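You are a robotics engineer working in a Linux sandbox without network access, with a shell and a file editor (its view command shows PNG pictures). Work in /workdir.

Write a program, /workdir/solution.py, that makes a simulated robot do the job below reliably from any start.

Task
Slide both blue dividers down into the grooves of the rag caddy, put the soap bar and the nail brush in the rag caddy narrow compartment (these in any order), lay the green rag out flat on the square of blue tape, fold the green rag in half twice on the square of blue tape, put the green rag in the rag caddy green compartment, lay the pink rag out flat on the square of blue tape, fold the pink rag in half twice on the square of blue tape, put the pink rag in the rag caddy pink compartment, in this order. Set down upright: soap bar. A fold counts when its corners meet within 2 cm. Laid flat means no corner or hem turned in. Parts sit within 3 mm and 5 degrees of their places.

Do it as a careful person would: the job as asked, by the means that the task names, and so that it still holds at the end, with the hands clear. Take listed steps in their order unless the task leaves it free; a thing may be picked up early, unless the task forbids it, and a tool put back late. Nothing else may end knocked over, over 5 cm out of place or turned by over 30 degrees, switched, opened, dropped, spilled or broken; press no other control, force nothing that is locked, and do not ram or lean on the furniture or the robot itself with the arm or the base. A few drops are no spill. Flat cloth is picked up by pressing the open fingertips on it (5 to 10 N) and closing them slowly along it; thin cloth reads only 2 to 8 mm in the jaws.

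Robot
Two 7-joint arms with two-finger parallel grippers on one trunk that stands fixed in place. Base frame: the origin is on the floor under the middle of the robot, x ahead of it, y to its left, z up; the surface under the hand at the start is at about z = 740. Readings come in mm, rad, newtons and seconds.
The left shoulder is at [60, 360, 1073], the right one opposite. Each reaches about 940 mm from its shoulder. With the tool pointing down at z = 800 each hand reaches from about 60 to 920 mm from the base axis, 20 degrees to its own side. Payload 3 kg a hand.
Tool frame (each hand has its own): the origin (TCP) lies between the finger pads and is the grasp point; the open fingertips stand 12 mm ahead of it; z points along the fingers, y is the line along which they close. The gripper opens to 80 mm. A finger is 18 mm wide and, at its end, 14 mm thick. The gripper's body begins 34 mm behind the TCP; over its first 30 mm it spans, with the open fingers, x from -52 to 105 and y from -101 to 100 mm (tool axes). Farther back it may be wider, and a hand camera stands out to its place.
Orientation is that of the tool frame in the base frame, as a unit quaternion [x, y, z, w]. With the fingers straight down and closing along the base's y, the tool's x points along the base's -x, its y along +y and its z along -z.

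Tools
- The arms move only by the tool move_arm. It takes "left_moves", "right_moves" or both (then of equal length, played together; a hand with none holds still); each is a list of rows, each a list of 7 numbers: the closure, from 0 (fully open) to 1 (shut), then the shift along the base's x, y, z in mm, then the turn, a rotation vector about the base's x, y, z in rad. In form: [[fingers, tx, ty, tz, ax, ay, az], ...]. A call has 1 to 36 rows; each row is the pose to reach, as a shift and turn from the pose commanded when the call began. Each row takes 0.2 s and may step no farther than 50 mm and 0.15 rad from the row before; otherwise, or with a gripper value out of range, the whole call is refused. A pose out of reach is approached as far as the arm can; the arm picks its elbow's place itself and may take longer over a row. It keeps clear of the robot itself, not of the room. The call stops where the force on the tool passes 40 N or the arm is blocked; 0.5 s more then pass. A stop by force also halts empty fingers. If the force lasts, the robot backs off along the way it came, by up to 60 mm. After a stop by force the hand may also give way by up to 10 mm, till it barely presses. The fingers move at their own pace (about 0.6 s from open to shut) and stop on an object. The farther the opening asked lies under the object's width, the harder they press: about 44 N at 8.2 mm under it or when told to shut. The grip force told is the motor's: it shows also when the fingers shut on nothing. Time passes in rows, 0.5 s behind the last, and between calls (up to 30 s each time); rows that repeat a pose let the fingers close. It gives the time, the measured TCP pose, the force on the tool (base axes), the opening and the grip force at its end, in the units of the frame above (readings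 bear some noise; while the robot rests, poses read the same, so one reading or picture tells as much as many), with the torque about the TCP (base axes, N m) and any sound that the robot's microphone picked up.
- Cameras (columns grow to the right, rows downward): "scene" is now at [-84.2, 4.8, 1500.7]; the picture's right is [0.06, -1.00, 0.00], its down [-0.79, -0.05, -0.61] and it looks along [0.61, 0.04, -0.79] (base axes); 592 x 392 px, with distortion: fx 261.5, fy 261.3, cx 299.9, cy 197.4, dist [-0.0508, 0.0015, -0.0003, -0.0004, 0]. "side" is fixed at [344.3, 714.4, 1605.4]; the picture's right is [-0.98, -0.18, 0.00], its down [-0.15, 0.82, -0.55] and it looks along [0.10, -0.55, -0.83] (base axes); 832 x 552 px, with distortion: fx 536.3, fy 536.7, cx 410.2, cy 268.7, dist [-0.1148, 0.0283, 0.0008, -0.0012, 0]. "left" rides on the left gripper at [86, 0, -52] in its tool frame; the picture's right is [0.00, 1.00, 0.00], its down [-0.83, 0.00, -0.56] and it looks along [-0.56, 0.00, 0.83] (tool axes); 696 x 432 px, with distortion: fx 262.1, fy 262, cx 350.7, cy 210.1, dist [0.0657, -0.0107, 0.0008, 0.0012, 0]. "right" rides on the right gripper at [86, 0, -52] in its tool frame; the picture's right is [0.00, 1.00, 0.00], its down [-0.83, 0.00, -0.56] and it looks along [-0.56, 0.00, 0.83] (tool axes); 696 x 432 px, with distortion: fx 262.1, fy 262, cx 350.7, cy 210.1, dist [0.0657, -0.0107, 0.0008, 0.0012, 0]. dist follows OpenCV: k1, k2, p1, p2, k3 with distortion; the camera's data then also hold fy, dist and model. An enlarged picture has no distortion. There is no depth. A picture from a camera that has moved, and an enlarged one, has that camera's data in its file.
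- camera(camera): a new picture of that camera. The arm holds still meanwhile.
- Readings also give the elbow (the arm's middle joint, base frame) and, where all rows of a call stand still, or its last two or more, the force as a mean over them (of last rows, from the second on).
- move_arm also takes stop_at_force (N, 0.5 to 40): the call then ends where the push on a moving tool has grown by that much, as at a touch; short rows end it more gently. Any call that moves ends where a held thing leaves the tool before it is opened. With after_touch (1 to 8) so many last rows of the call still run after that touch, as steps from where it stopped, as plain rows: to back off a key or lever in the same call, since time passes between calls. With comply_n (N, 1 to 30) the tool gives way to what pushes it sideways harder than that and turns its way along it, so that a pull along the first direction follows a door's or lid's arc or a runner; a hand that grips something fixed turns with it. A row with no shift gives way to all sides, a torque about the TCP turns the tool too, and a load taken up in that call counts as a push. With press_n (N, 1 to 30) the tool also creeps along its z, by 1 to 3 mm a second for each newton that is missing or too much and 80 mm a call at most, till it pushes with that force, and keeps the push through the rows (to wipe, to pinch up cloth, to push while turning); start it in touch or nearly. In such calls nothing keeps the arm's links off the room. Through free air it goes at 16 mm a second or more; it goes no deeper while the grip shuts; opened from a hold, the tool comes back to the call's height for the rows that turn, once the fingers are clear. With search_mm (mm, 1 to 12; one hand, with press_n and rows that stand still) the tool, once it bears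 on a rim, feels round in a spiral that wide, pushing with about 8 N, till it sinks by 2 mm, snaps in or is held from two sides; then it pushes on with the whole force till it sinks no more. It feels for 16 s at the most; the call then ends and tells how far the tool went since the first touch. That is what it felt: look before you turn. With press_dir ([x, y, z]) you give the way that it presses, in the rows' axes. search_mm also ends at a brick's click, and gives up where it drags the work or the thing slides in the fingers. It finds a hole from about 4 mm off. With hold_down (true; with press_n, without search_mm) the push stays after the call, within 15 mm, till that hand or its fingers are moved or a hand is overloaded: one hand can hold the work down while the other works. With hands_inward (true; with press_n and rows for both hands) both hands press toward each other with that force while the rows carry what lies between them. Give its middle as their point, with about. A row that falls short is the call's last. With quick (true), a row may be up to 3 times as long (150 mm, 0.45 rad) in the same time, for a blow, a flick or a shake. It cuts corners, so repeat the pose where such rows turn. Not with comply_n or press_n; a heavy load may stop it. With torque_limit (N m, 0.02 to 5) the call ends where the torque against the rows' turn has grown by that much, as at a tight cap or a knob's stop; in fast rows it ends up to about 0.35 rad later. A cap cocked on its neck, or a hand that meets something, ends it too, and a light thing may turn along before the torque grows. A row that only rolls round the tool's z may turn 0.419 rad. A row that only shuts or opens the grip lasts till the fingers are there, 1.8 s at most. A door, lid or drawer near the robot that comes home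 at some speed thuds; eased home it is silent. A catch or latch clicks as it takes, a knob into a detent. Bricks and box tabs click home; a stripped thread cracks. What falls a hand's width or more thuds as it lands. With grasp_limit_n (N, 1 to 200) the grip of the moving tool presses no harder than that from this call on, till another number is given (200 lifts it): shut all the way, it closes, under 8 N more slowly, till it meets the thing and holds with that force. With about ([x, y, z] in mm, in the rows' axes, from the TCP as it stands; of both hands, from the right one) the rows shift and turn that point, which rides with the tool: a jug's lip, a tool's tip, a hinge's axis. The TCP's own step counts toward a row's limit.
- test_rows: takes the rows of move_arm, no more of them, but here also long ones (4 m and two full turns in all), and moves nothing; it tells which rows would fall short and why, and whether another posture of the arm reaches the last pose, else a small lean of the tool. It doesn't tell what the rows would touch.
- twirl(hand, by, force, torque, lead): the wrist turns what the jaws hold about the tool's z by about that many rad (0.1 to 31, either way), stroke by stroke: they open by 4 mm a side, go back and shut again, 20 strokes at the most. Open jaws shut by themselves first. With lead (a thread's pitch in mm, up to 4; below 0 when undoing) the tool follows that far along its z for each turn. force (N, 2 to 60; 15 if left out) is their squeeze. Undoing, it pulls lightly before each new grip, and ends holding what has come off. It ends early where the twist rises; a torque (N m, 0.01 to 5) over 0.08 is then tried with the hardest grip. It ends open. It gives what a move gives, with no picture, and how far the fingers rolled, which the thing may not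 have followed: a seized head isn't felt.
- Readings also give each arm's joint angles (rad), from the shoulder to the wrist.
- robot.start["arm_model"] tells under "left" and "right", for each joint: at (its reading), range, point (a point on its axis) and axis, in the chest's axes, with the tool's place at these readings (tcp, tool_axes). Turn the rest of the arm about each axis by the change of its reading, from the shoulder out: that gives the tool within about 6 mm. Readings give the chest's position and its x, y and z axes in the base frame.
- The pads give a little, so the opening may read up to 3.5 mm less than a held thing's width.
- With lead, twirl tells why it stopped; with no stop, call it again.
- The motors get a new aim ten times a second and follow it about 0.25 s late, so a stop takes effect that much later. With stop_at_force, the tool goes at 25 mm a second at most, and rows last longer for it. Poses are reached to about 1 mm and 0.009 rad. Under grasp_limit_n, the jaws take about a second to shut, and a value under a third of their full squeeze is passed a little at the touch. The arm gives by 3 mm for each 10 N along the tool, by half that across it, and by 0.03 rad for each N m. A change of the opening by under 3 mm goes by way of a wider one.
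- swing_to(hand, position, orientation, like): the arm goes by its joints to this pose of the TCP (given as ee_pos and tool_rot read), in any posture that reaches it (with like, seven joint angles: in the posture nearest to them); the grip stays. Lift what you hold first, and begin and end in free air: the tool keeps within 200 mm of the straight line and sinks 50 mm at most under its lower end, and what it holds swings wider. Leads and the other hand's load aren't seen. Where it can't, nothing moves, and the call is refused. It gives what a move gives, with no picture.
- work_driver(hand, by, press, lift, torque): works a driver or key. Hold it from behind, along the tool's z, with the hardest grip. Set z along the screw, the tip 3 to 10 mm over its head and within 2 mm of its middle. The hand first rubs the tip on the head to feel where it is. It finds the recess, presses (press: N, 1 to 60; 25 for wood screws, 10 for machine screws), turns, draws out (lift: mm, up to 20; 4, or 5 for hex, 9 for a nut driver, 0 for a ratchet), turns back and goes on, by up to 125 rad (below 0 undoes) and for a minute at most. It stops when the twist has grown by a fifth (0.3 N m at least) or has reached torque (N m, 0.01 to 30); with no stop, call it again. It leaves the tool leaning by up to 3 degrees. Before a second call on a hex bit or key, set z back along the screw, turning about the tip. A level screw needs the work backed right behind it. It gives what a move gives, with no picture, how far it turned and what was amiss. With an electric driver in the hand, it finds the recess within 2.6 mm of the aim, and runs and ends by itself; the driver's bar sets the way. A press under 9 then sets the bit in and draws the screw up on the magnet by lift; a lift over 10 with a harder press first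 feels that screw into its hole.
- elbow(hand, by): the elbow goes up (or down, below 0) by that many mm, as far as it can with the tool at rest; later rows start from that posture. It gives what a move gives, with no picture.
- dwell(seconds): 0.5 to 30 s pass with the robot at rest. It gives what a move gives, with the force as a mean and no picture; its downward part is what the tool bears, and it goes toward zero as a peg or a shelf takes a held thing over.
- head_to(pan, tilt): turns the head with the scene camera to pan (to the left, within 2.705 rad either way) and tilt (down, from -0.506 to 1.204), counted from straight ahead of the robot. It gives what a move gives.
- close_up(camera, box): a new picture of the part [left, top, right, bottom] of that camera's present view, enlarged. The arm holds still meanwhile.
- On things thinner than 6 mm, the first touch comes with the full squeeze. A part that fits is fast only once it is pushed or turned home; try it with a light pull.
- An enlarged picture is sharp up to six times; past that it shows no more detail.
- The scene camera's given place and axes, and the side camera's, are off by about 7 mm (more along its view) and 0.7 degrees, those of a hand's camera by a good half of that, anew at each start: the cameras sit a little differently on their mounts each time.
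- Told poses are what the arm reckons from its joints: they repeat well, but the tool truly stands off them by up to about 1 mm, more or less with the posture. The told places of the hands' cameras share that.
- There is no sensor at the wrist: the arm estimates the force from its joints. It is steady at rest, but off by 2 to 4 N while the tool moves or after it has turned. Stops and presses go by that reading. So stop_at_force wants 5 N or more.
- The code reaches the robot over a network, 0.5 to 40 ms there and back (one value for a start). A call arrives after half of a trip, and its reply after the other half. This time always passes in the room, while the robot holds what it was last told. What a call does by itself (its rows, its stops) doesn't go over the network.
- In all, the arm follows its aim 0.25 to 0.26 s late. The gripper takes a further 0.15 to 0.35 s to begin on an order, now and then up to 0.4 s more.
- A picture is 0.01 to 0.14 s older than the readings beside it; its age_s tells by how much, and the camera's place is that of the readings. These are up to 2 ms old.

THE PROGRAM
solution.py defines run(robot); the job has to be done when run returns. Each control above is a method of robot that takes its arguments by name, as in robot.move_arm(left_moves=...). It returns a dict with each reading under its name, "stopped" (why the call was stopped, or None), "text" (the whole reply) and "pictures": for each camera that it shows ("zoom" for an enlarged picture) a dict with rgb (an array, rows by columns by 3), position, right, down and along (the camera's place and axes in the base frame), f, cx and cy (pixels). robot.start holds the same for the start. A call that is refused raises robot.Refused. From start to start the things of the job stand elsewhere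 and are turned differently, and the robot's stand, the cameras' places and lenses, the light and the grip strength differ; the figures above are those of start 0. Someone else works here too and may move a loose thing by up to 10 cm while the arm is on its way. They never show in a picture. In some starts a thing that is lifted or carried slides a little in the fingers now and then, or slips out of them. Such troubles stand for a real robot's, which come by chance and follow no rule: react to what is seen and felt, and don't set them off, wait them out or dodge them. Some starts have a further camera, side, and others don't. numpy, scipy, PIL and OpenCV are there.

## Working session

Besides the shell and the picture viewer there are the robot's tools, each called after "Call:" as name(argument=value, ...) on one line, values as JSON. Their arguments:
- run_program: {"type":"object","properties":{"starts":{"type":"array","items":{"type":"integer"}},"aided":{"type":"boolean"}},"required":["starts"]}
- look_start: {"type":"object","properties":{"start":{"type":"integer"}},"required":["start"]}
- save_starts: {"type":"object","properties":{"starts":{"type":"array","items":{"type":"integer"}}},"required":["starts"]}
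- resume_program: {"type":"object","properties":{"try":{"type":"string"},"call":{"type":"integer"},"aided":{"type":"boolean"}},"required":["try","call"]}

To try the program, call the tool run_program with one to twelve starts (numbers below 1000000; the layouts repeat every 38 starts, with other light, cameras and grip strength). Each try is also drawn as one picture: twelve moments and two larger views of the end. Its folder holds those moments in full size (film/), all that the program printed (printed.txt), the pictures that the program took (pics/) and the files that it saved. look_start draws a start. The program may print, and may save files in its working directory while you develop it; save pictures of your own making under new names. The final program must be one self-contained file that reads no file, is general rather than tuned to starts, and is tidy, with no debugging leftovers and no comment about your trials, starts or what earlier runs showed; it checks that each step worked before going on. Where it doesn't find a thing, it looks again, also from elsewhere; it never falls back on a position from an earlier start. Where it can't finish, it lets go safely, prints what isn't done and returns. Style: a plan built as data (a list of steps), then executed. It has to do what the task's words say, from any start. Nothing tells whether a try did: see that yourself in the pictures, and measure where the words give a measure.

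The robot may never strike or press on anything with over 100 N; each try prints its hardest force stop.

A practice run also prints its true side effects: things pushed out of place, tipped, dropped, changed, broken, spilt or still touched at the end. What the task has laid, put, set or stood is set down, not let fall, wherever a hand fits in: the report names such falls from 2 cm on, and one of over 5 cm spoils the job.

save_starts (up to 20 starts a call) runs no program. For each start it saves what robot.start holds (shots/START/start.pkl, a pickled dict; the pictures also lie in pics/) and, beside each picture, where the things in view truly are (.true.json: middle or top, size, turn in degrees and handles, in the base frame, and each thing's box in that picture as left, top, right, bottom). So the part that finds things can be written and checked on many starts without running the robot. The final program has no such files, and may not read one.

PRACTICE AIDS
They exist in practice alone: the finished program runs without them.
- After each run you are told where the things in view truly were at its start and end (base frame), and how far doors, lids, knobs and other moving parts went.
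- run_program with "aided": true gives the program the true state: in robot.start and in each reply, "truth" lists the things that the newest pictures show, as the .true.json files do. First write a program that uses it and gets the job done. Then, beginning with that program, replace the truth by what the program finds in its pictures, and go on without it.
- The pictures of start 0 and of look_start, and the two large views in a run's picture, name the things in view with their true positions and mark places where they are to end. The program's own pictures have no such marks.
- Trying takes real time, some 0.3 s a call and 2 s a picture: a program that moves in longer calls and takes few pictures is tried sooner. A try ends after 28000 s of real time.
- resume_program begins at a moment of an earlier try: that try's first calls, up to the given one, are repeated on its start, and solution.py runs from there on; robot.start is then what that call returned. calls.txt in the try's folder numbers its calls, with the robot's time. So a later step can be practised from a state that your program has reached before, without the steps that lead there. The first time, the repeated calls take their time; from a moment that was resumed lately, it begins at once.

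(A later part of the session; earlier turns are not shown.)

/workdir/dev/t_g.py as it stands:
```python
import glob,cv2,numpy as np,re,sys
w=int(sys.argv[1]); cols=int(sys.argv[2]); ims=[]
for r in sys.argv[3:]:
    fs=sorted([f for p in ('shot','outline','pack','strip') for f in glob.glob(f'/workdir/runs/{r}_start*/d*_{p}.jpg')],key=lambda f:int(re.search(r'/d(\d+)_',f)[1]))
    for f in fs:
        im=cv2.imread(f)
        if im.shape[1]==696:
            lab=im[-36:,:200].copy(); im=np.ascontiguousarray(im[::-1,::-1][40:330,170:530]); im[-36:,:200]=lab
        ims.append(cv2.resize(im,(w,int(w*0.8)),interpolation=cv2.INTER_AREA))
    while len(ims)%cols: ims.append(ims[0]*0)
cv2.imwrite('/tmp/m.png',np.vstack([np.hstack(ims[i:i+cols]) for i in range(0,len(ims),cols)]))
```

```bash
cd /workdir; sed -n 215,232p runs/106_start2/calls.txt | cut -c1-150; wc -l runs/106_start2/calls.txt; cat dev/x2.py; cat dev/res.sh
```

```text
215 439.3 s move_arm
216 440.8 s move_arm
217 442.6 s move_arm
218 442.7 s camera
219 445.8 s move_arm
220 451.6 s move_arm
221 453.1 s swing_to
222 453.2 s close_up
223 456.5 s move_arm
224 456.5 s camera
225 460.1 s move_arm
226 460.1 s camera
227 462.4 s move_arm
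228 463.9 s swing_to
229 463.9 s close_up
230 467.3 s move_arm
231 467.3 s camera
232 469.7 s move_arm
244 runs/106_start2/calls.txt
def layers(tag, colour):
    rig = _G['job'].rig; rig.look('left')
    c = np.array(_G['truth'][colour + ' rag']['own_corners'])
    log(tag, 'spread', np.linalg.norm(c[:, None] - c[None], axis=2).max().round(1), (c - c.mean(axis=0)).round().astype(int).tolist())


def stow_fold(job, colour, gap, clear, offset, close, push):
    rig, caddy = job.rig, job.caddy
    pack = see_pack(job, colour)
    grip = vec(np.mean(pack.extent(vec(1, 0))) + offset, pack.extent(vec(0, 1))[1] + clear - gap / 2)
    rig.travel("left", grip, TABLE + 35, 0.0, 0.0, -0.06, gap)
    press(rig, {"left": grip}, TOUCH + push)
    say(rig, 'pressed', 'left')
    rig.go("left", Aim(gap=close)); dbg_hand(rig, 'left', 'gathered', colour)
    clamp(rig, ['left'], 2); dbg_hand(rig, 'left', 'pack pinched', colour)
    middle = caddy.spot((0, MATS[colour]))
    way, yaw = way_in(middle, caddy.pose[2]); middle = middle + offset * heading(yaw)
    carry(rig, {"left": [Aim((None, grip[1] - 30, TABLE + 80), roll=0, pace=25), Aim((None, grip[1] - 60, TABLE + 165), pace=30),
                         height(TABLE + 205), Aim(at(middle - 135 * way, TABLE + 205), yaw, gentle=True), height(TABLE + 155, pace=25)]}, rest=2)
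    dbg_hand(rig, 'left', 'pack hung', colour)
    ramp = ((-110, 145), (-40, 105), (20, 85), (58, 60), (60, 32))
    carry(rig, {"left": [Aim(at(middle + s * way, TABLE + dz), pace=20) for s, dz in ramp]})
    dbg_hand(rig, 'left', 'pack down', colour)
    rig.go("left", Aim(at(middle + 54 * way, TABLE + 32), gap=18))
    rig.go("left", height(TABLE + 90, pace=25), height(TABLE + 160, gap=80))
    return middle


def stow_ridge(job, colour, side, offset, gap, depth, level):
    rig, caddy = job.rig, job.caddy
    pack = see_pack(job, colour)
    s = heading(side); t = left_of(s)
    grip = s * (pack.extent(s)[1] - 2 - depth) + t * (np.mean(pack.extent(t)) + offset)
    rig.travel("left", grip, TABLE + 40, side - QUARTER, 0.0, 0, gap)
    gather(rig, {'left': (grip, 0)}, level, 20); dbg_hand(rig, 'left', 'gathered', colour)
    clamp(rig, ['left'], 4); dbg_hand(rig, 'left', 'pack pinched', colour)
    middle = caddy.spot((0, MATS[colour]))
    way, yaw = way_in(middle, caddy.pose[2]); at0 = middle + offset * left_of(way)
    end = HALF / 2 - depth - (gap - 13) / 2
    carry(rig, {"left": [height(TABLE + 70, pace=15, roll=0), height(TABLE + 190), Aim(at(at0 - 62 * way, TABLE + 190), yaw, gentle=True), height(TABLE + 115, pace=25)]}, rest=2)
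    dbg_hand(rig, 'left', 'pack hung', colour)
    ramp = ((-62, 92), (end + 10, 48), (end + 14, 44), (end, 30))
    carry(rig, {"left": [Aim(at(at0 + u * way, TABLE + dz), pace=10) for u, dz in ramp]})
    press(rig, {'left': at0 + end * way}, level + 7); say(rig, 'down', 'left')
    dbg_hand(rig, 'left', 'pack down', colour)
    rig.go("left", Aim((*(at0 + (end + 23) * way), None), gap=54, rows=5), rest=1); say(rig, 'open', 'left')
    rig.go("left", height(TABLE + 90, pace=25), height(TABLE + 160, gap=80))
    return middle


def exp(job, tag):
    colour = 'green'; _G['shots'] = 1; _G['job'] = job; _G['cap'] = job.rig.reading['clock'] + 70
    job.rags[colour] = rectangle(80, 80, np.array(_G['truth']['green rag']['centre'][:2]))
    v = variant(4); log('variant', v)
    f, *a = [(stow_fold, 40, 14, 0, 16, 2), (stow_fold, 46, 16, 28, 14, 0.5), (stow_ridge, -QUARTER, 10, 66, 46, TOUCH + 0.5), (stow_ridge, 0, -10, 66, 46, TOUCH + 0.5)][v]
    middle = f(job, colour, *a)
    job.rig.travel('left', middle + (42, 0), TABLE + 165, 0, 0.59); dbg_hand(job.rig, 'left', 'end', colour)
    dbg_spread('STOWED', colour, job.caddy.pose, (0, MATS[colour]))
#!/bin/bash
cd /workdir/dev; e=$1; shift; python3 mkres.py "$@" > res_run.py; python3 build.py p1_base.py dbg.py p2_rig.py p3_fit.py p4_cal.py p5_slide.py p6_parts.py p6_recover.py $(ls p7_*.py p8_*.py 2>/dev/null) xlib.py $e res_run.py; python3 lint.py
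```

```bash
cd /workdir/dev; cat p7_d_fold.py; cat p7_a_see.py
```

```text
# ---------------------------------------------------------------- folding a rag and stowing it


def outline_in(job, view, colour, centre, span, z):
    """The outline of the rag, or of as much of it as a hand's picture shows, taken at the height z."""
    top = TopView(view, centre - span, centre + span, TABLE + z, 0.7)
    mask = rag_mask(job, top, colour)
    if mask.sum() < 8000:
        raise Dropped
    return Outline(top, mask)


def side_grips(corners):
    """Where the hands pinch a flat rag in the middle of its left and right hems."""
    ends = {"left": (corners[0] + corners[3]) / 2, "right": (corners[1] + corners[2]) / 2}
    across = unit(ends["left"] - ends["right"])
    return {h: (ends[h] - SIGN[h] * 18 * across, facing(h) + wrap(bearing(across) - QUARTER)) for h in HANDS}


def fold_once(job, colour):
    """Lifts the flat rag along its middle line and lays it down doubled, with its hems away from the robot."""
    rig = job.rig
    corners = np.array([corner.point for corner in open_corners(job.outline)])
    rig.move({h: [Aim(at(eased(h, xy), TABLE + 190), yaw, 0, 0, 40)] for h, (xy, yaw) in side_grips(corners).items()}, rest=1)
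    for hand, pair in zip(HANDS, ((0, 3), (1, 2))):
        found = outline_in(job, rig.look(hand), colour, corners.mean(axis=0), 190, 1.5).corners()
        for k in pair:
            nearest = min(found, key=lambda corner: norm(corner.point - corners[k]), default=None)
            if nearest is None or norm(nearest.point - corners[k]) > 14:
                raise Dropped
            dbg_corner(colour, corners[k], nearest.point)  #D
            if nearest.flaw < 1:
                corners[k] = (corners[k] + nearest.point) / 2
    grips = side_grips(corners)
    half = norm(grips["left"][0] - grips["right"][0]) / 2
    pinch_ridge(rig, grips)
    x, y = max(job.square[0], 440), job.station()[1]
    carry(rig, {h: [height(TABLE + 60, pace=25), height(TABLE + 155, pace=40),
                    Aim((x + 160, y + SIGN[h] * half, TABLE + 150), facing(h))] for h in HANDS})
    ramp = ((160, 132, 48), (60, 85, 30), (-45, 32, 30), (-55, 25, 10))
    carry(rig, {h: [Aim((x + dx, None, TABLE + dz), pace=pace) for dx, dz, pace in ramp] for h in HANDS})
    rig.move({h: [Aim(gap=20)] for h in HANDS})
    rig.move({h: [Aim((x - 75, None, TABLE + 50), pace=15), height(TABLE + 120)] for h in HANDS})
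    job.rags[colour] = rectangle(HALF / 2 + 20, HALF, (x, y))
    job.outline = see_rag(job, colour)
    depth, length = sorted(cv2.minAreaRect(job.outline.hull.astype(np.float32))[1])
    log('   strip box', round(depth, 1), round(length, 1), round(job.outline.area / RAG ** 2, 3))  #D
    if not (HALF - 14 < depth < HALF + 9 and RAG - 12 < length < RAG + 11 and job.outline.area > 0.455 * RAG ** 2):
        dbg_strip(job.outline, colour, np.r_[job.outline.centre, 0], job.outline.body, np.zeros(2))  #D
        raise Dropped


def hem_of_strip(outline, colour):
    """The middle of the doubled rag's far edge and that edge's slant, as a pose."""
    far = outline.edge[(outline.edge[:, 0] > outline.centre[0] + 25) & (np.abs(outline.edge[:, 1] - outline.centre[1]) < 105)]
    slant = -math.atan(np.polyfit(far[:, 1], far[:, 0], 1)[0])
    pose = np.r_[far.mean(axis=0), slant]
    own = to_own(pose, outline.body)
    sides = np.percentile(own[(own[:, 0] > -45) & (own[:, 0] < -5), 1], (1, 99))
    dbg_strip(outline, colour, pose, own, sides)  #D
    return np.r_[to_world(pose, vec(0, sides.mean())), slant]


def fold_again(job, colour):
    """Lifts the doubled rag along its short middle line and lays it down in four layers, with the fold to the left."""
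    rig, hem = job.rig, hem_of_strip(job.outline, colour)
    insets, yaws, level = {"left": -114.0, "right": -24.0}, {"left": 0.0, "right": math.pi}, touch_level(-0.38)
    grips = {h: (to_world(hem, vec(insets[h], 0.75 * (SIGN[h] - 1))), yaws[h] + hem[2]) for h in HANDS}
    hover(rig, grips, 40, -0.38)
    gather(rig, grips, level - 2.5, 16)
    rig.move({h: [Aim(gap=40)] for h in HANDS})
    rig.move({h: [height(level + 14, pace=8), Aim(gap=66)] for h in HANDS}, rest=2)
    gather(rig, grips, level - 3.5, 17)
    clamp(rig, HANDS, 5.5)
    dbg_tips(rig, 'pinched', colour, hem)  #D
    y, rolls = job.square[1] - 30, {"left": -0.3, "right": 0.55}
    carry(rig, {h: [height(TABLE + 60, pace=25), height(TABLE + 142, pace=35),
                    Aim((hem[0] + insets[h], y - 120, None), yaws[h], roll=rolls[h], pace=30)] for h in HANDS}, rest=2)
    dbg_tips(rig, 'hung', colour, vec(hem[0], y - 120, 0))  #D
    ramp = ((-115, 122, 1.0), (20, 90, 1.0), (80, 62, 0.75), (125, 34, 0.4))
    carry(rig, {h: [Aim((None, y + dy, TABLE + dz), roll=share * rolls[h], pace=25) for dy, dz, share in ramp] for h in HANDS})
    rig.move({h: [Aim(gap=24)] for h in HANDS})
    rig.move({h: [Aim((None, y + 165, TABLE + 55), pace=12), height(TABLE + 90, roll=0, pace=20)] for h in HANDS})
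    dbg_tips(rig, 'laid', colour, vec(hem[0], y, 0))  #D
    rig.move({"right": [Aim((hem[0] + 40, y - 90, TABLE + 190))], "left": [Aim(), Aim((hem[0] - 60, None, TABLE + 190), pitch=0)]})
    job.rags[colour] = rectangle(HALF / 2, HALF / 2, (hem[0] - 64, y + 90))
    see_pack(job, colour)


def see_pack(job, colour):
    """The twice folded rag from straight above. It has to be as small and as square as it is when its corners meet."""
    centre = see_rag(job, colour).centre
    job.rig.travel("left", centre + (42, 0), TABLE + 145, 0.0, 0.59, gap=80)
    pack = outline_in(job, job.rig.look("left"), colour, centre, 120, 6)
    dbg_pack(pack, colour)  #D
    short, long = sorted(cv2.minAreaRect(pack.hull.astype(np.float32))[1])
    log('   pack box', round(short, 1), round(long, 1), 'fill', round(pack.area / short / long, 3))  #D
    if not (HALF - 14 < short < HALF + 17 and long < HALF + 23 and pack.area > 0.85 * short * long):
        raise Dropped
    return pack


def way_in(middle, across):
    """The way along which the left hand best draws a rag into the compartment, and the hand's yaw for it."""
    def ease(way):
        yaw = easy_yaw("left", middle, bearing(way) - QUARTER, 2 * math.pi)
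        room = min(min(200 * wrist_room("left", xy, yaw), reach_of("left", xy) - 300, 820 - reach_of("left", xy), 90)
                   for xy in (middle - 135 * way, middle + 60 * way))
        return room - 10 * abs(yaw), way, yaw

    return max((ease(side * heading(across)) for side in (-1, 1)), key=lambda choice: choice[0])[1:]


def stow(job, colour):
    """Takes the folded rag at its fold, draws it over the caddy's wall and lets it down in its compartment."""
    rig, caddy = job.rig, job.caddy
    locate(job, caddy, "left")
    place_caddy(job)
    for gap in (46, 56, 64):
        pack = see_pack(job, colour)
        grip = vec(np.mean(pack.extent(vec(1, 0))), pack.extent(vec(0, 1))[1] + 16 - gap / 2)
        rig.travel("left", grip, TABLE + 35, 0.0, 0.0, -0.06, gap)
        press(rig, {"left": grip}, TOUCH + 0.5)
        dbg_hand(rig, 'left', 'pack pressed')  #D
        rig.go("left", Aim(gap=0))
        say(rig, 'pack pinched', 'left'); dbg_hand(rig, 'left', 'pack pinched', colour)  #D
        if rig.width("left") > 3:
            break
        open_hands(rig, ["left"], gap)
    middle = caddy.spot((0, MATS[colour]))
    way, yaw = way_in(middle, caddy.pose[2])
    carry(rig, {"left": [Aim((None, grip[1] - 30, TABLE + 80), roll=0, pace=25), Aim((None, grip[1] - 60, TABLE + 165), pace=30),
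                         height(TABLE + 205), Aim(at(middle - 135 * way, TABLE + 205), yaw, gentle=True),
                         height(TABLE + 155, pace=25)]}, rest=2)
    dbg_hand(rig, 'left', 'pack hung', colour)  #D
    ramp = ((-110, 145), (-40, 105), (20, 85), (58, 60), (60, 32))
    carry(rig, {"left": [Aim(at(middle + s * way, TABLE + dz), pace=20) for s, dz in ramp]})
    dbg_hand(rig, 'left', 'pack down', colour)  #D
    rig.go("left", Aim(at(middle + 54 * way, TABLE + 32), gap=18))
    rig.go("left", height(TABLE + 90, pace=25), height(TABLE + 160, gap=80))
    job.rags.pop(colour, None)
    if not is_stowed(job, colour):
        raise Dropped


def is_stowed(job, colour):
    """Whether nothing of the rag shows on the walls round its compartment."""
    caddy, y = job.caddy, MATS[colour]
    locate(job, caddy, "left")
    view = job.rig.wide["left"]
    keep([view], 'stowed', caddy=caddy.pose, colour=colour); dbg_spread('STOWED', colour, caddy.pose, (0, y))  #D
    steps = np.arange(-80, 81, 2)
    ends = [(groove, FLOOR + 2 * DIVIDER[2]) for groove in GROOVES] + [(-196.5, RIM)]
    walls = [lattice((-86.5, 86.5), y + steps, (RIM,))] + [lattice(steps, (end,), (z,)) for end, z in ends if abs(end - y) < 90]
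    tint = view.tint(view.sample(view.project(carried(frame_of(caddy.pose), np.concatenate(walls)))[None]))
    log('   on the walls', np.count_nonzero(has_colour(tint, colour)))  #D
    return np.count_nonzero(has_colour(tint, colour)) < 12


# ---------------------------------------------------------------- a rag on the table

RAG = 266.0

# A tip of an outline. Its flaw is under 1 if it is square, has straight sides and is not cut short.
Corner = collections.namedtuple("Corner", "index point flaw")


class Outline:
    """A rag seen from above: its edge as points 2 mm apart, counterclockwise, and the places that it covers."""

    def __init__(self, top, mask):
        self.top = top  #D
        contour = max(cv2.findContours(mask.astype(np.uint8), cv2.RETR_EXTERNAL, cv2.CHAIN_APPROX_NONE)[0], key=len)
        edge = top.world(ndimage.gaussian_filter1d(contour[:, 0, ::-1].astype(float), 1.0, axis=0, mode="wrap"))
        if cv2.contourArea(edge.astype(np.float32), True) < 0:
            edge = edge[::-1]
        edge = np.r_[edge, edge[:1]]
        walked = np.r_[0, np.cumsum(np.linalg.norm(np.diff(edge, axis=0), axis=1))]
        self.edge = np.stack([np.interp(np.arange(0, walked[-1], 2.0), walked, edge[:, k]) for k in (0, 1)], -1)
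        self.body = top.grid[mask]
        self.area = len(self.body) * top.step ** 2
        self.centre = self.body.mean(axis=0)
        self.hull = cv2.convexHull(self.edge.astype(np.float32))[:, 0].astype(float)

    def stretch(self, first, last):
        return self.edge.take(np.arange(first, last + 1), axis=0, mode="wrap")

    def bends(self, arm):
        """How far the edge turns to the left at each point, between the points arm mm before and after it."""
        ahead = np.roll(self.edge, -int(arm / 2), axis=0) - self.edge
        behind = self.edge - np.roll(self.edge, int(arm / 2), axis=0)
        return wrap(np.arctan2(ahead[:, 1], ahead[:, 0]) - np.arctan2(behind[:, 1], behind[:, 0]))

    def covers(self, point):
        return cv2.pointPolygonTest(self.edge.astype(np.float32), tuple(map(float, point)), False) > 0

    def corners(self):
        """The tips of the outline, counterclockwise."""
        bends, corners = self.bends(24), []
        for index in np.nonzero((bends > 0.7) & (bends >= ndimage.maximum_filter1d(bends, 21, mode="wrap")))[0]:
            sides = [self.stretch(index - 19, index - 5), self.stretch(index + 5, index + 19)]
            ways = [unit(side[-5:].mean(axis=0) - side[:5].mean(axis=0)) for side in sides]
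            point, flaw = self.edge[index], abs(wrap(bearing(ways[1]) - bearing(ways[0])) - QUARTER) / 0.45
            if flaw < 2:
                normals = np.array([left_of(way) for way in ways])
                crossing = np.linalg.solve(normals, [side.mean(axis=0) @ n for side, n in zip(sides, normals)])
                cut = np.linalg.norm(self.stretch(index - 5, index + 5) - crossing, axis=1).min()
                flaw = max(flaw, cut / 6, *(np.ptp(side @ n) / 7 for side, n in zip(sides, normals)))
                point = crossing if flaw < 1 else point
            corners.append(Corner(index, point, min(flaw, 2.0)))
        return corners

    def bow(self, first, second):
        """How far the edge between two corners strays from the straight line."""
        between = self.stretch(first.index, second.index + len(self.edge) * (second.index < first.index))
        return np.abs((between - first.point) @ left_of(unit(second.point - first.point))).max()

    def hems(self):
        """Stretches of the edge that may be whole hems, as (flaw, first corner, second corner); the rag is on their left."""
        hems = []
        for first, second in itertools.permutations(self.corners(), 2):
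            length, bow = norm(second.point - first.point), self.bow(first, second)
            if 222 < length < 282 and bow < 28:
                hems.append((first.flaw + second.flaw + abs(length - RAG + 4) / 15 + bow / 12, first, second))
        return hems

    def extent(self, way):
        along = self.body @ way
        return np.percentile(along, 0.1), np.percentile(along, 99.9)


def rag_mask(job, top, colour):
    """The largest patch of the colour outside the caddy, together with the stains on it."""
    mask = top.mask(colour) & ~in_box(to_own(job.caddy.pose, top.grid), *np.add(CADDY_OUTER, 4))
    labels, count = ndimage.label(ndimage.binary_opening(mask))
    if not count:
        return mask & False
    mask = labels == 1 + np.argmax(np.bincount(labels.ravel())[1:])
    on_tape = np.abs(np.abs(to_own(job.square, top.grid)).max(axis=-1) - (TAPE_OUTER + TAPE_INNER) / 2) < 14
    stained = (np.linalg.norm(top.tint[..., :2], axis=-1) > 0.22) & ~on_tape & ~top.mask("green") & ~top.mask("pink")
    stained &= ndimage.distance_transform_edt(~mask) * top.step < 14
    labels, _ = ndimage.label(ndimage.binary_closing(mask | ndimage.binary_opening(stained, iterations=2), iterations=2))
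    return ndimage.binary_fill_holes(labels == np.bincount(labels[mask]).argmax())


def sight_rag(job, colour):
    """The outline of a rag on the table, from the scene camera; None if it does not show there."""
    rig = job.rig
    rig.park()
    low, high = job.bench()
    for pan in (None, None, -0.3, 0.35, 0.06):
        if pan is not None:
            rig.call("head_to", pan=pan, tilt=0.9)
            rig.look("scene")
        if colour not in job.rags:
            survey(job, job.caddy)
            top = TopView(rig.overview(low + (60, 0), high - (60, 150)), low - 30, high, TABLE + 10, 3.0)
            body = top.grid[rag_mask(job, top, colour)]
            if len(body) < 400:
                continue
            job.rags[colour] = body
        near = job.rags.pop(colour)
        corners = near.min(axis=0) - 45, near.max(axis=0) + 45
        top = TopView(rig.overview(*corners), *corners, TABLE + 1.5, 1.0)
        mask = rag_mask(job, top, colour)
        if mask.sum() > 4000 and not (mask[[1, -2]].any() or mask[:, [1, -2]].any()):
            outline = Outline(top, mask)
            job.rags[colour] = outline.hull
            return outline
    return None


def see_rag(job, colour):
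    """The outline of a rag, which is fetched to the table first if it has fallen into the caddy."""
    for _ in range(4):
        outline = sight_rag(job, colour)
        if outline:
            return outline
        fish_out(job, colour)
    raise Trouble(f"the {colour} rag is not in sight")


def fish_out(job, colour):
    """Pinches where the caddy shows most of the rag's colour, and lays what comes up on the table."""
    rig, caddy = job.rig, job.caddy
    place_caddy(job)
    locate(job, caddy, "left")
    top = TopView(rig.look("left"), caddy.pose[:2] - 220, caddy.pose[:2] + 220, TABLE + 20, 2.0)
    shares = ndimage.uniform_filter(1.0 * top.mask(colour), 25)
    spots = [(top.lookup(shares, caddy.spot((x, y + dy))) * (0.5 if mat == colour else 1.0), (x, y + dy))
             for mat, y in MATS.items() for x in (-45, 0, 45) for dy in (-50, 0, 50)]
    xy = caddy.spot(max(spots, key=lambda spot: spot[0] + job.chance.uniform(0, 0.3))[1])
    rig.travel("left", xy, TABLE + 85, easy_yaw("left", xy, caddy.pose[2] + QUARTER), gap=40)
    rig.go("left", height(TOUCH + FLOOR, pace=4), stop_at_force=9)
    rig.go("left", Aim(gap=0))
    rig.go("left", height(TABLE + 120, pace=20), height(TABLE + 330))
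    set_down_cloth(job)


# ---------------------------------------------------------------- pinching and carrying cloth


def touch_level(pitch=0.0):
    """The height at which the fingertips press on the cloth with some 5 to 10 N."""
    return TABLE + TIP * math.cos(pitch) + 9 * abs(math.sin(pitch))


def hover(rig, grips, gap, pitch=0.0):
    """Brings the hands down over their places, each from its own side; grips gives each hand's place and yaw."""
    paths = {}
    for hand, (xy, yaw) in grips.items():
        aside = vec(0, SIGN[hand] * 90) - 50 * heading(yaw) if pitch else vec(0, 0)
        paths[hand] = [Aim(at(eased(hand, xy + aside), TABLE + 190), yaw, pitch, 0, gap),
                       Aim(at(eased(hand, xy, 295), TABLE + 75)), Aim(at(xy, touch_level(pitch) + 18), pace=30)]
    rig.move(paths, rest=1)
    if any(norm(rig.place(hand)[:2] - xy) > 8 for hand, (xy, _) in grips.items()):
        raise Dropped


def press(rig, places, level):
    """Sets the fingertips softly on the cloth at each hand's place."""
    for _ in range(2):
        if not rig.move({h: [Aim(at(xy, level + 6), pace=6), height(level, pace=1.6)] for h, xy in places.items()}, rest=1):
            return


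def pinch(rig, grips, gap, pitch=0.0, depth=0.0, good=(0.9, 80.0)):
    """Presses the open fingertips on the cloth and closes them along it, again till the opening is a good one."""
    hover(rig, grips, gap, pitch)
    hands, level = list(grips), touch_level(pitch) - depth
    for retry, shift in enumerate((0, 0, 3, -3)):
        if retry:
            wider = gap + 4 + 2 * retry
            rig.move({h: [Aim(gap=wider if holds_cloth(rig, h) else 0), height(level + 14, pace=6), Aim(gap=wider)]
                      for h in hands}, rest=1)
        press(rig, {h: grips[h][0] + shift * left_of(heading(grips[h][1])) for h in hands}, level - 0.5 * retry)
        say(rig, 'pressed', *hands)  #D
        if rig.move({h: [Aim(gap=0)] for h in hands}):
            rig.move({h: [Aim(gap=0)] for h in hands})
        say(rig, 'pinched', *hands)  #D
        hands = [h for h in hands if not good[0] < rig.width(h) < good[1]]
        if not hands:
            return
    if not all(holds_cloth(rig, hand) for hand in hands):
        raise Dropped


def gather(rig, grips, level, gap):
    """Presses the open fingertips on the cloth, all alike, and closes them along it till the sides of the ridge meet."""
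    press(rig, {h: xy for h, (xy, _) in grips.items()}, level)
    rig.move({h: [Aim(roll=rig.state(h)[5] + 0.04 * rig.twist(h))] for h in grips}, rest=1)
    say(rig, 'pressed', *grips)  #D
    rig.move({h: [Aim(gap=gap)] for h in grips})
    say(rig, 'gathered', *grips)  #D


def clamp(rig, hands, rise):
    """Eases the fingertips off the cloth, so that they drag no more of it in, and shuts them on the ridge."""
    rig.move({h: [height(rig.place(h)[2] + rise, pace=3), Aim()] for h in hands})
    rig.move({h: [Aim(gap=0)] for h in hands})
    say(rig, 'clamped', *hands)  #D


def pinch_ridge(rig, grips):
    """Takes flat cloth by a low, even ridge."""
    for retry in range(3):
        hover(rig, grips, 40)
        gather(rig, grips, TOUCH - 0.5 - retry, 13)
        clamp(rig, HANDS, 2.5)
        if all(holds_cloth(rig, hand) for hand in HANDS):
            return
        press(rig, {h: xy for h, (xy, _) in grips.items()}, TOUCH)
        open_hands(rig, HANDS, 40)
    raise Dropped


def holds_cloth(rig, hand):
    return rig.gap[hand] < 1 and rig.width(hand) > 0.9


def carry(rig, paths, rest=0):
    """Moves hands that hold cloth."""
    holders = [hand for hand in paths if rig.gap[hand] < 1]
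    if rig.move(paths, rest=rest) or not all(holds_cloth(rig, hand) for hand in holders):
        raise Dropped


def open_hands(rig, hands, gap):
    rig.move({h: [Aim(gap=gap)] for h in hands})
    rig.move({h: [height(rig.place(h)[2] + 30, pace=15)] for h in hands})


def set_down_cloth(job):
    """Lays down whatever cloth the hands still hold, and opens them."""
    rig = job.rig
    holders = [hand for hand in HANDS if holds_cloth(rig, hand)]
    if len(holders) == 1 and rig.place(holders[0])[2] > TABLE + 60:
        hand = holders[0]
        open_hands(rig, [OTHER[hand]], 60)
        rig.park(OTHER[hand])
        x, y = job.station()
        rig.go(hand, height(max(rig.place(hand)[2], TABLE + 330)), Aim((650, y, TABLE + 330), facing(hand), 0, 0),
               Aim((470, y, TABLE + 35), pace=30))
    elif holders:
        rig.move({h: [Aim((None, None, min(rig.place(h)[2], TABLE + 60)), pitch=0, roll=0, pace=30)] for h in holders})
    open_hands(rig, HANDS, 40)
    rig.park()
```

Call:
resume_program(try="106_start2", call=224, aided=true)

```text
start 2: the program ran to its end; ended at 495 s after 21 calls; force stops 0; side effects: none; picture: runs/108_start2/film.png
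truly, at the start (base frame, mm): rag caddy middle [420.0, 228.0, 760.0], turned 179.0 degrees; divider middle [660.0, -221.0, 769.0], turned 40.0 degrees; divider middle [631.0, -188.0, 769.0], turned 40.0 degrees; soap bar middle [747.0, -119.0, 764.0], turned 130.0 degrees; rag caddy narrow compartment top [417.0, 54.0, 746.0], turned 179.0 degrees; nail brush middle [796.0, -77.0, 764.0], turned 130.0 degrees; green rag middle [353.0, -435.0, 758.0], its own corners [[291.0, -530.0, 741.0], [336.0, -447.0, 741.0], [355.0, -308.0, 741.0], [341.0, -489.0, 771.0]], 27% lying open; square of blue tape top [440.0, -140.0, 740.0], turned -90.0 degrees; rag caddy green compartment top [422.0, 337.0, 746.0], turned 179.0 degrees; pink rag middle [575.0, -434.0, 759.0], its own corners [[623.0, -445.0, 741.0], [584.0, -342.0, 750.0], [528.0, -341.0, 741.0], [549.0, -554.0, 741.0]], 34% lying open; rag caddy pink compartment top [419.0, 163.0, 746.0], turned 179.0 degrees; divider board middle [695.0, -163.0, 750.0], turned 40.0 degrees
truly, at the end (base frame, mm): rag caddy middle [459.0, 327.0, 760.0], turned 179.0 degrees; divider middle [799.0, -360.0, 769.0], turned 41.0 degrees; divider middle [771.0, -327.0, 769.0], turned 41.0 degrees; soap bar middle [887.0, -258.0, 764.0], turned 131.0 degrees; rag caddy narrow compartment top [457.0, 154.0, 746.0], turned 179.0 degrees; nail brush middle [935.0, -216.0, 764.0], turned 131.0 degrees; green rag middle [444.0, 446.0, 752.0], its own corners [[490.0, 519.0, 757.0], [501.0, 510.0, 748.0], [502.0, 512.0, 751.0], [502.0, 514.0, 754.0]], 26% lying open; square of blue tape top [440.0, -140.0, 740.0], turned -90.0 degrees; rag caddy green compartment top [460.0, 436.0, 746.0], turned 179.0 degrees; pink rag middle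 [575.0, -434.0, 759.0], its own corners [[623.0, -445.0, 741.0], [584.0, -342.0, 750.0], [528.0, -341.0, 741.0], [549.0, -554.0, 741.0]], 34% lying open; rag caddy pink compartment top [458.0, 263.0, 746.0], turned 179.0 degrees
```

Call:
resume_program(try="106_start2", call=224, aided=true)

```text
start 2: the program ran to its end; ended at 509 s after 26 calls; force stops 0; side effects: none; picture: runs/109_start2/film.png
truly, at the start (base frame, mm): rag caddy middle [420.0, 228.0, 760.0], turned 179.0 degrees; divider middle [660.0, -221.0, 769.0], turned 40.0 degrees; divider middle [631.0, -188.0, 769.0], turned 40.0 degrees; soap bar middle [747.0, -119.0, 764.0], turned 130.0 degrees; rag caddy narrow compartment top [417.0, 54.0, 746.0], turned 179.0 degrees; nail brush middle [796.0, -77.0, 764.0], turned 130.0 degrees; green rag middle [353.0, -435.0, 758.0], its own corners [[291.0, -530.0, 741.0], [336.0, -447.0, 741.0], [355.0, -308.0, 741.0], [341.0, -489.0, 771.0]], 27% lying open; square of blue tape top [440.0, -140.0, 740.0], turned -90.0 degrees; rag caddy green compartment top [422.0, 337.0, 746.0], turned 179.0 degrees; pink rag middle [575.0, -434.0, 759.0], its own corners [[623.0, -445.0, 741.0], [584.0, -342.0, 750.0], [528.0, -341.0, 741.0], [549.0, -554.0, 741.0]], 34% lying open; rag caddy pink compartment top [419.0, 163.0, 746.0], turned 179.0 degrees; divider board middle [695.0, -163.0, 750.0], turned 40.0 degrees
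truly, at the end (base frame, mm): rag caddy middle [459.0, 327.0, 760.0], turned 179.0 degrees; divider middle [799.0, -360.0, 769.0], turned 41.0 degrees; divider middle [771.0, -327.0, 769.0], turned 41.0 degrees; soap bar middle [887.0, -258.0, 764.0], turned 131.0 degrees; rag caddy narrow compartment top [457.0, 154.0, 746.0], turned 179.0 degrees; nail brush middle [935.0, -216.0, 764.0], turned 131.0 degrees; green rag middle [462.0, 439.0, 753.0], its own corners [[412.0, 382.0, 747.0], [404.0, 387.0, 747.0], [403.0, 381.0, 748.0], [401.0, 373.0, 748.0]], 26% lying open; square of blue tape top [440.0, -140.0, 740.0], turned -90.0 degrees; rag caddy green compartment top [460.0, 436.0, 746.0], turned 179.0 degrees; pink rag middle [575.0, -434.0, 759.0], its own corners [[623.0, -445.0, 741.0], [584.0, -342.0, 750.0], [528.0, -341.0, 741.0], [549.0, -554.0, 741.0]], 34% lying open; rag caddy pink compartment top [458.0, 263.0, 746.0], turned 179.0 degrees
```

Call:
resume_program(try="106_start2", call=224, aided=true)

```text
start 2: the program ran to its end; ended at 504 s after 24 calls; force stops 0; side effects: none; picture: runs/110_start2/film.png
truly, at the start (base frame, mm): rag caddy middle [420.0, 228.0, 760.0], turned 179.0 degrees; divider middle [660.0, -221.0, 769.0], turned 40.0 degrees; divider middle [631.0, -188.0, 769.0], turned 40.0 degrees; soap bar middle [747.0, -119.0, 764.0], turned 130.0 degrees; rag caddy narrow compartment top [417.0, 54.0, 746.0], turned 179.0 degrees; nail brush middle [796.0, -77.0, 764.0], turned 130.0 degrees; green rag middle [353.0, -435.0, 758.0], its own corners [[291.0, -530.0, 741.0], [336.0, -447.0, 741.0], [355.0, -308.0, 741.0], [341.0, -489.0, 771.0]], 27% lying open; square of blue tape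 top [440.0, -140.0, 740.0], turned -90.0 degrees; rag caddy green compartment top [422.0, 337.0, 746.0], turned 179.0 degrees; pink rag middle [575.0, -434.0, 759.0], its own corners [[623.0, -445.0, 741.0], [584.0, -342.0, 750.0], [528.0, -341.0, 741.0], [549.0, -554.0, 741.0]], 34% lying open; rag caddy pink compartment top [419.0, 163.0, 746.0], turned 179.0 degrees; divider board middle [695.0, -163.0, 750.0], turned 40.0 degrees
truly, at the end (base frame, mm): rag caddy middle [459.0, 327.0, 760.0], turned 179.0 degrees; divider middle [799.0, -360.0, 769.0], turned 41.0 degrees; divider middle [771.0, -327.0, 769.0], turned 41.0 degrees; soap bar middle [887.0, -258.0, 764.0], turned 131.0 degrees; rag caddy narrow compartment top [457.0, 154.0, 746.0], turned 179.0 degrees; nail brush middle [935.0, -216.0, 764.0], turned 131.0 degrees; green rag middle [451.0, 440.0, 755.0], its own corners [[418.0, 484.0, 747.0], [401.0, 494.0, 747.0], [397.0, 498.0, 747.0], [396.0, 502.0, 753.0]], 23% lying open; square of blue tape top [440.0, -140.0, 740.0], turned -90.0 degrees; rag caddy green compartment top [460.0, 436.0, 746.0], turned 179.0 degrees; pink rag middle [575.0, -434.0, 759.0], its own corners [[623.0, -445.0, 741.0], [584.0, -342.0, 750.0], [528.0, -341.0, 741.0], [549.0, -554.0, 741.0]], 34% lying open; rag caddy pink compartment top [458.0, 263.0, 746.0], turned 179.0 degrees
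```

Call:
resume_program(try="106_start2", call=224, aided=true)

```text
start 2: the program ran to its end; ended at 495 s after 21 calls; force stops 0; side effects: none; picture: runs/111_start2/film.png
truly, at the start (base frame, mm): rag caddy middle [420.0, 228.0, 760.0], turned 179.0 degrees; divider middle [660.0, -221.0, 769.0], turned 40.0 degrees; divider middle [631.0, -188.0, 769.0], turned 40.0 degrees; soap bar middle [747.0, -119.0, 764.0], turned 130.0 degrees; rag caddy narrow compartment top [417.0, 54.0, 746.0], turned 179.0 degrees; nail brush middle [796.0, -77.0, 764.0], turned 130.0 degrees; green rag middle [353.0, -435.0, 758.0], its own corners [[291.0, -530.0, 741.0], [336.0, -447.0, 741.0], [355.0, -308.0, 741.0], [341.0, -489.0, 771.0]], 27% lying open; square of blue tape top [440.0, -140.0, 740.0], turned -90.0 degrees; rag caddy green compartment top [422.0, 337.0, 746.0], turned 179.0 degrees; pink rag middle [575.0, -434.0, 759.0], its own corners [[623.0, -445.0, 741.0], [584.0, -342.0, 750.0], [528.0, -341.0, 741.0], [549.0, -554.0, 741.0]], 34% lying open; rag caddy pink compartment top [419.0, 163.0, 746.0], turned 179.0 degrees; divider board middle [695.0, -163.0, 750.0], turned 40.0 degrees
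truly, at the end (base frame, mm): rag caddy middle [459.0, 327.0, 760.0], turned 179.0 degrees; divider middle [799.0, -360.0, 769.0], turned 41.0 degrees; divider middle [771.0, -327.0, 769.0], turned 41.0 degrees; soap bar middle [887.0, -258.0, 764.0], turned 131.0 degrees; rag caddy narrow compartment top [457.0, 154.0, 746.0], turned 179.0 degrees; nail brush middle [935.0, -216.0, 764.0], turned 131.0 degrees; green rag middle [446.0, 440.0, 751.0], its own corners [[499.0, 511.0, 747.0], [507.0, 501.0, 747.0], [509.0, 501.0, 749.0], [509.0, 507.0, 752.0]], 26% lying open; square of blue tape top [440.0, -140.0, 740.0], turned -90.0 degrees; rag caddy green compartment top [460.0, 436.0, 746.0], turned 179.0 degrees; pink rag middle [575.0, -434.0, 759.0], its own corners [[623.0, -445.0, 741.0], [584.0, -342.0, 750.0], [528.0, -341.0, 741.0], [549.0, -554.0, 741.0]], 34% lying open; rag caddy pink compartment top [458.0, 263.0, 746.0], turned 179.0 degrees
```

```bash
cd /workdir; for r in 108 109 110 111; do echo == $r; cut -c1-220 runs/${r}_start2/log.txt | grep -v '^ *move\|^ *call' | head -30; done; cd dev; python3 t_g.py 330 6 108 109 110 111
```

```text
== 108
0s c1 variant 1
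466s c6 FOLD2 green spread 15.6 [[-11, 14, 1], [-22, 5, 1], [-17, 2, 2], [-12, -1, 5]] top 764.0 open 0.27
466s c6    pack 143.5 140.7 area 0.268
466s c6    pack box 140.3 144.4 fill 0.937
470s c8 pressed | l p[465.5 -18.3 754.9] y0.1 F[0.2 2.6 6.3] w45.6
471s c10    gathered [[35, -106, 741], [25, -115, 741], [30, -118, 743], [35, -118, 746]] w 15.0 z 755.3
478s c12 clamped | l p[466.1 -18.2 756.5] y0.1 F[0.3 2.4 5.2] w8.4
478s c13    pack pinched [[35, -107, 741], [25, -116, 741], [30, -119, 744], [34, -118, 746]] w 8.4 z 756.5
485s c15    pack hung [[54, 25, 770], [38, 23, 761], [43, 7, 761], [41, 4, 763]] w 6.1 z 893.0
489s c17    pack down [[54, -90, 757], [45, -100, 748], [47, -102, 751], [49, -101, 754]] w 6.3 z 772.7
495s c21    end [[-12, 55, 757], [-1, 46, 748], [0, 48, 751], [0, 50, 754]] w 79.4 z 905.1
495s c21 STOWED green spread 16.8 [[-41, -74, 8], [-42, -76, 11], [-42, -78, 14], [-30, -83, 17]] top 773.0 open 0.26
495s c21 done
== 109
0s c1 variant 2
466s c6 FOLD2 green spread 15.6 [[-10, 14, 1], [-21, 5, 1], [-16, 2, 2], [-11, -1, 5]] top 764.0 open 0.27
466s c6    pack 143.5 140.7 area 0.268
466s c6    pack box 140.8 143.8 fill 0.938
475s c9 pressed | l p[ 448.3 -104.8  756. ] y-179.9 F[ 1.9 -0.8  6.3] w65.9
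477s c10 gathered | l p[ 448.5 -105.2  756.5] y-180.1 F[ 1.8 -1.7  9.4] w20.3
477s c11    gathered [[-45, 19, 741], [-37, 23, 741], [-43, 28, 743], [-44, 34, 748]] w 20.3 z 756.5
478s c12    STOP in row 3 (left hand): the held thing left the tool; the commanded p
480s c13 clamped | l p[ 448.2 -105.4  759.7] y-180.1 F[-0.4  0.5  3.6] w6.5
480s c14    pack pinched [[-43, 11, 741], [-38, 16, 741], [-42, 22, 742], [-25, 32, 743]] w 6.5 z 759.7
497s c18    pack hung [[-38, 1, 820], [-37, 2, 824], [-43, 13, 825], [-47, 25, 827]] w 5.3 z 852.7
497s c18    strays left 13 of 14 (array([ 220.8,  474. , 1333.5]), np.float64(60.077610552193)) [-0.82, 0.41, 0.49, 2.59, -0.8, 0.26, 1.98] now 59.0
503s c21 down | l p[465.3 426.1 765.8] y89.4 F[-2.9  1.1 20.8] w5.5
503s c22    pack down [[-40, 12, 747], [-36, 15, 748], [-42, 19, 750], [-28, 37, 760]] w 5.5 z 765.8
505s c23 open | l p[443.  426.4 762.7] y89.5 F[ 2.4  2.1 11.5] w53.6
509s c26    end [[-89, -54, 747], [-97, -49, 747], [-98, -55, 748], [-100, -63, 748]] w 80.0 z 904.7
509s c26 STOWED green spread 14.4 [[46, 55, 7], [54, 50, 7], [55, 56, 8], [57, 64, 8]] top 770.0 open 0.26
509s c26 done
== 110
0s c1 variant 3
466s c6 FOLD2 green spread 15.6 [[-11, 14, 1], [-22, 5, 1], [-17, 2, 2], [-12, -1, 5]] top 764.0 open 0.27
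466s c6    pack 143.5 140.7 area 0.268
466s c6    pack box 140.7 144.6 fill 0.934
473s c9 pressed | l p[461.9 -92.8 756.1] y-89.8 F[-1.2  1.   8.1] w65.9
476s c10 gathered | l p[462.6 -92.7 756.7] y-90.1 F[-0.2  1.1  9.2] w19.8
476s c11    gathered [[43, 26, 741], [52, 14, 741], [55, 22, 741], [56, 26, 745]] w 19.8 z 756.7
480s c13 clamped | l p[461.8 -92.3 758.1] y-89.9 F[-0.7  0.9  4.3] w10.6
480s c14    pack pinched [[44, 25, 741], [53, 11, 741], [57, 21, 743], [57, 24, 747]] w 10.6 z 758.1
492s c17    pack hung [[40, 8, 805], [50, 0, 822], [50, 21, 827], [48, 30, 837]] w 5.1 z 854.2
497s c19 down | l p[465.8 447.3 766. ] y89.4 F[-2.4  3.6 24.9] w5.1
497s c20    pack down [[38, 4, 747], [46, 17, 747], [49, 20, 748], [48, 27, 753]] w 5.1 z 766.0
498s c21 open | l p[443.6 445.9 763.2] y89.4 F[ 3.6  2.2 17.6] w53.4
504s c24    end [[-83, 48, 747], [-100, 58, 747], [-104, 62, 747], [-105, 66, 753]] w 80.0 z 905.4
504s c24 STOWED green spread 29.1 [[41, -47, 7], [58, -57, 7], [63, -61, 7], [64, -65, 13]] top 778.0 open 0.23
504s c24 done
== 111
0s c1 variant 0
466s c6 FOLD2 green spread 15.6 [[-10, 14, 1], [-21, 5, 1], [-16, 2, 2], [-11, -1, 5]] top 764.0 open 0.27
466s c6    pack 143.5 140.7 area 0.269
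466s c6    pack box 140.5 144.4 fill 0.937
470s c8 pressed | l p[437.7 -17.8 755. ] y-0.2 F[-0.1  1.8  5. ] w39.5
471s c10    gathered [[61, -109, 741], [51, -118, 741], [56, -122, 743], [61, -122, 746]] w 16.1 z 755.5
478s c12 clamped | l p[437.7 -17.5 756.8] y0.3 F[1. 2. 3.] w7.2
478s c13    pack pinched [[62, -111, 741], [52, -120, 741], [57, -123, 743], [62, -124, 746]] w 7.2 z 756.8
485s c15    pack hung [[68, 10, 764], [55, 13, 757], [57, -6, 756], [61, -7, 759]] w 6.5 z 894.6
489s c17    pack down [[76, -99, 747], [66, -107, 747], [66, -109, 749], [72, -109, 751]] w 6.5 z 772.2
495s c21    end [[-3, 75, 747], [5, 65, 747], [7, 65, 749], [7, 71, 752]] w 79.8 z 905.3
495s c21 STOWED green spread 14.3 [[-39, -75, 7], [-47, -65, 7], [-49, -65, 9], [-49, -71, 12]] top 771.0 open 0.26
495s c21 done
```

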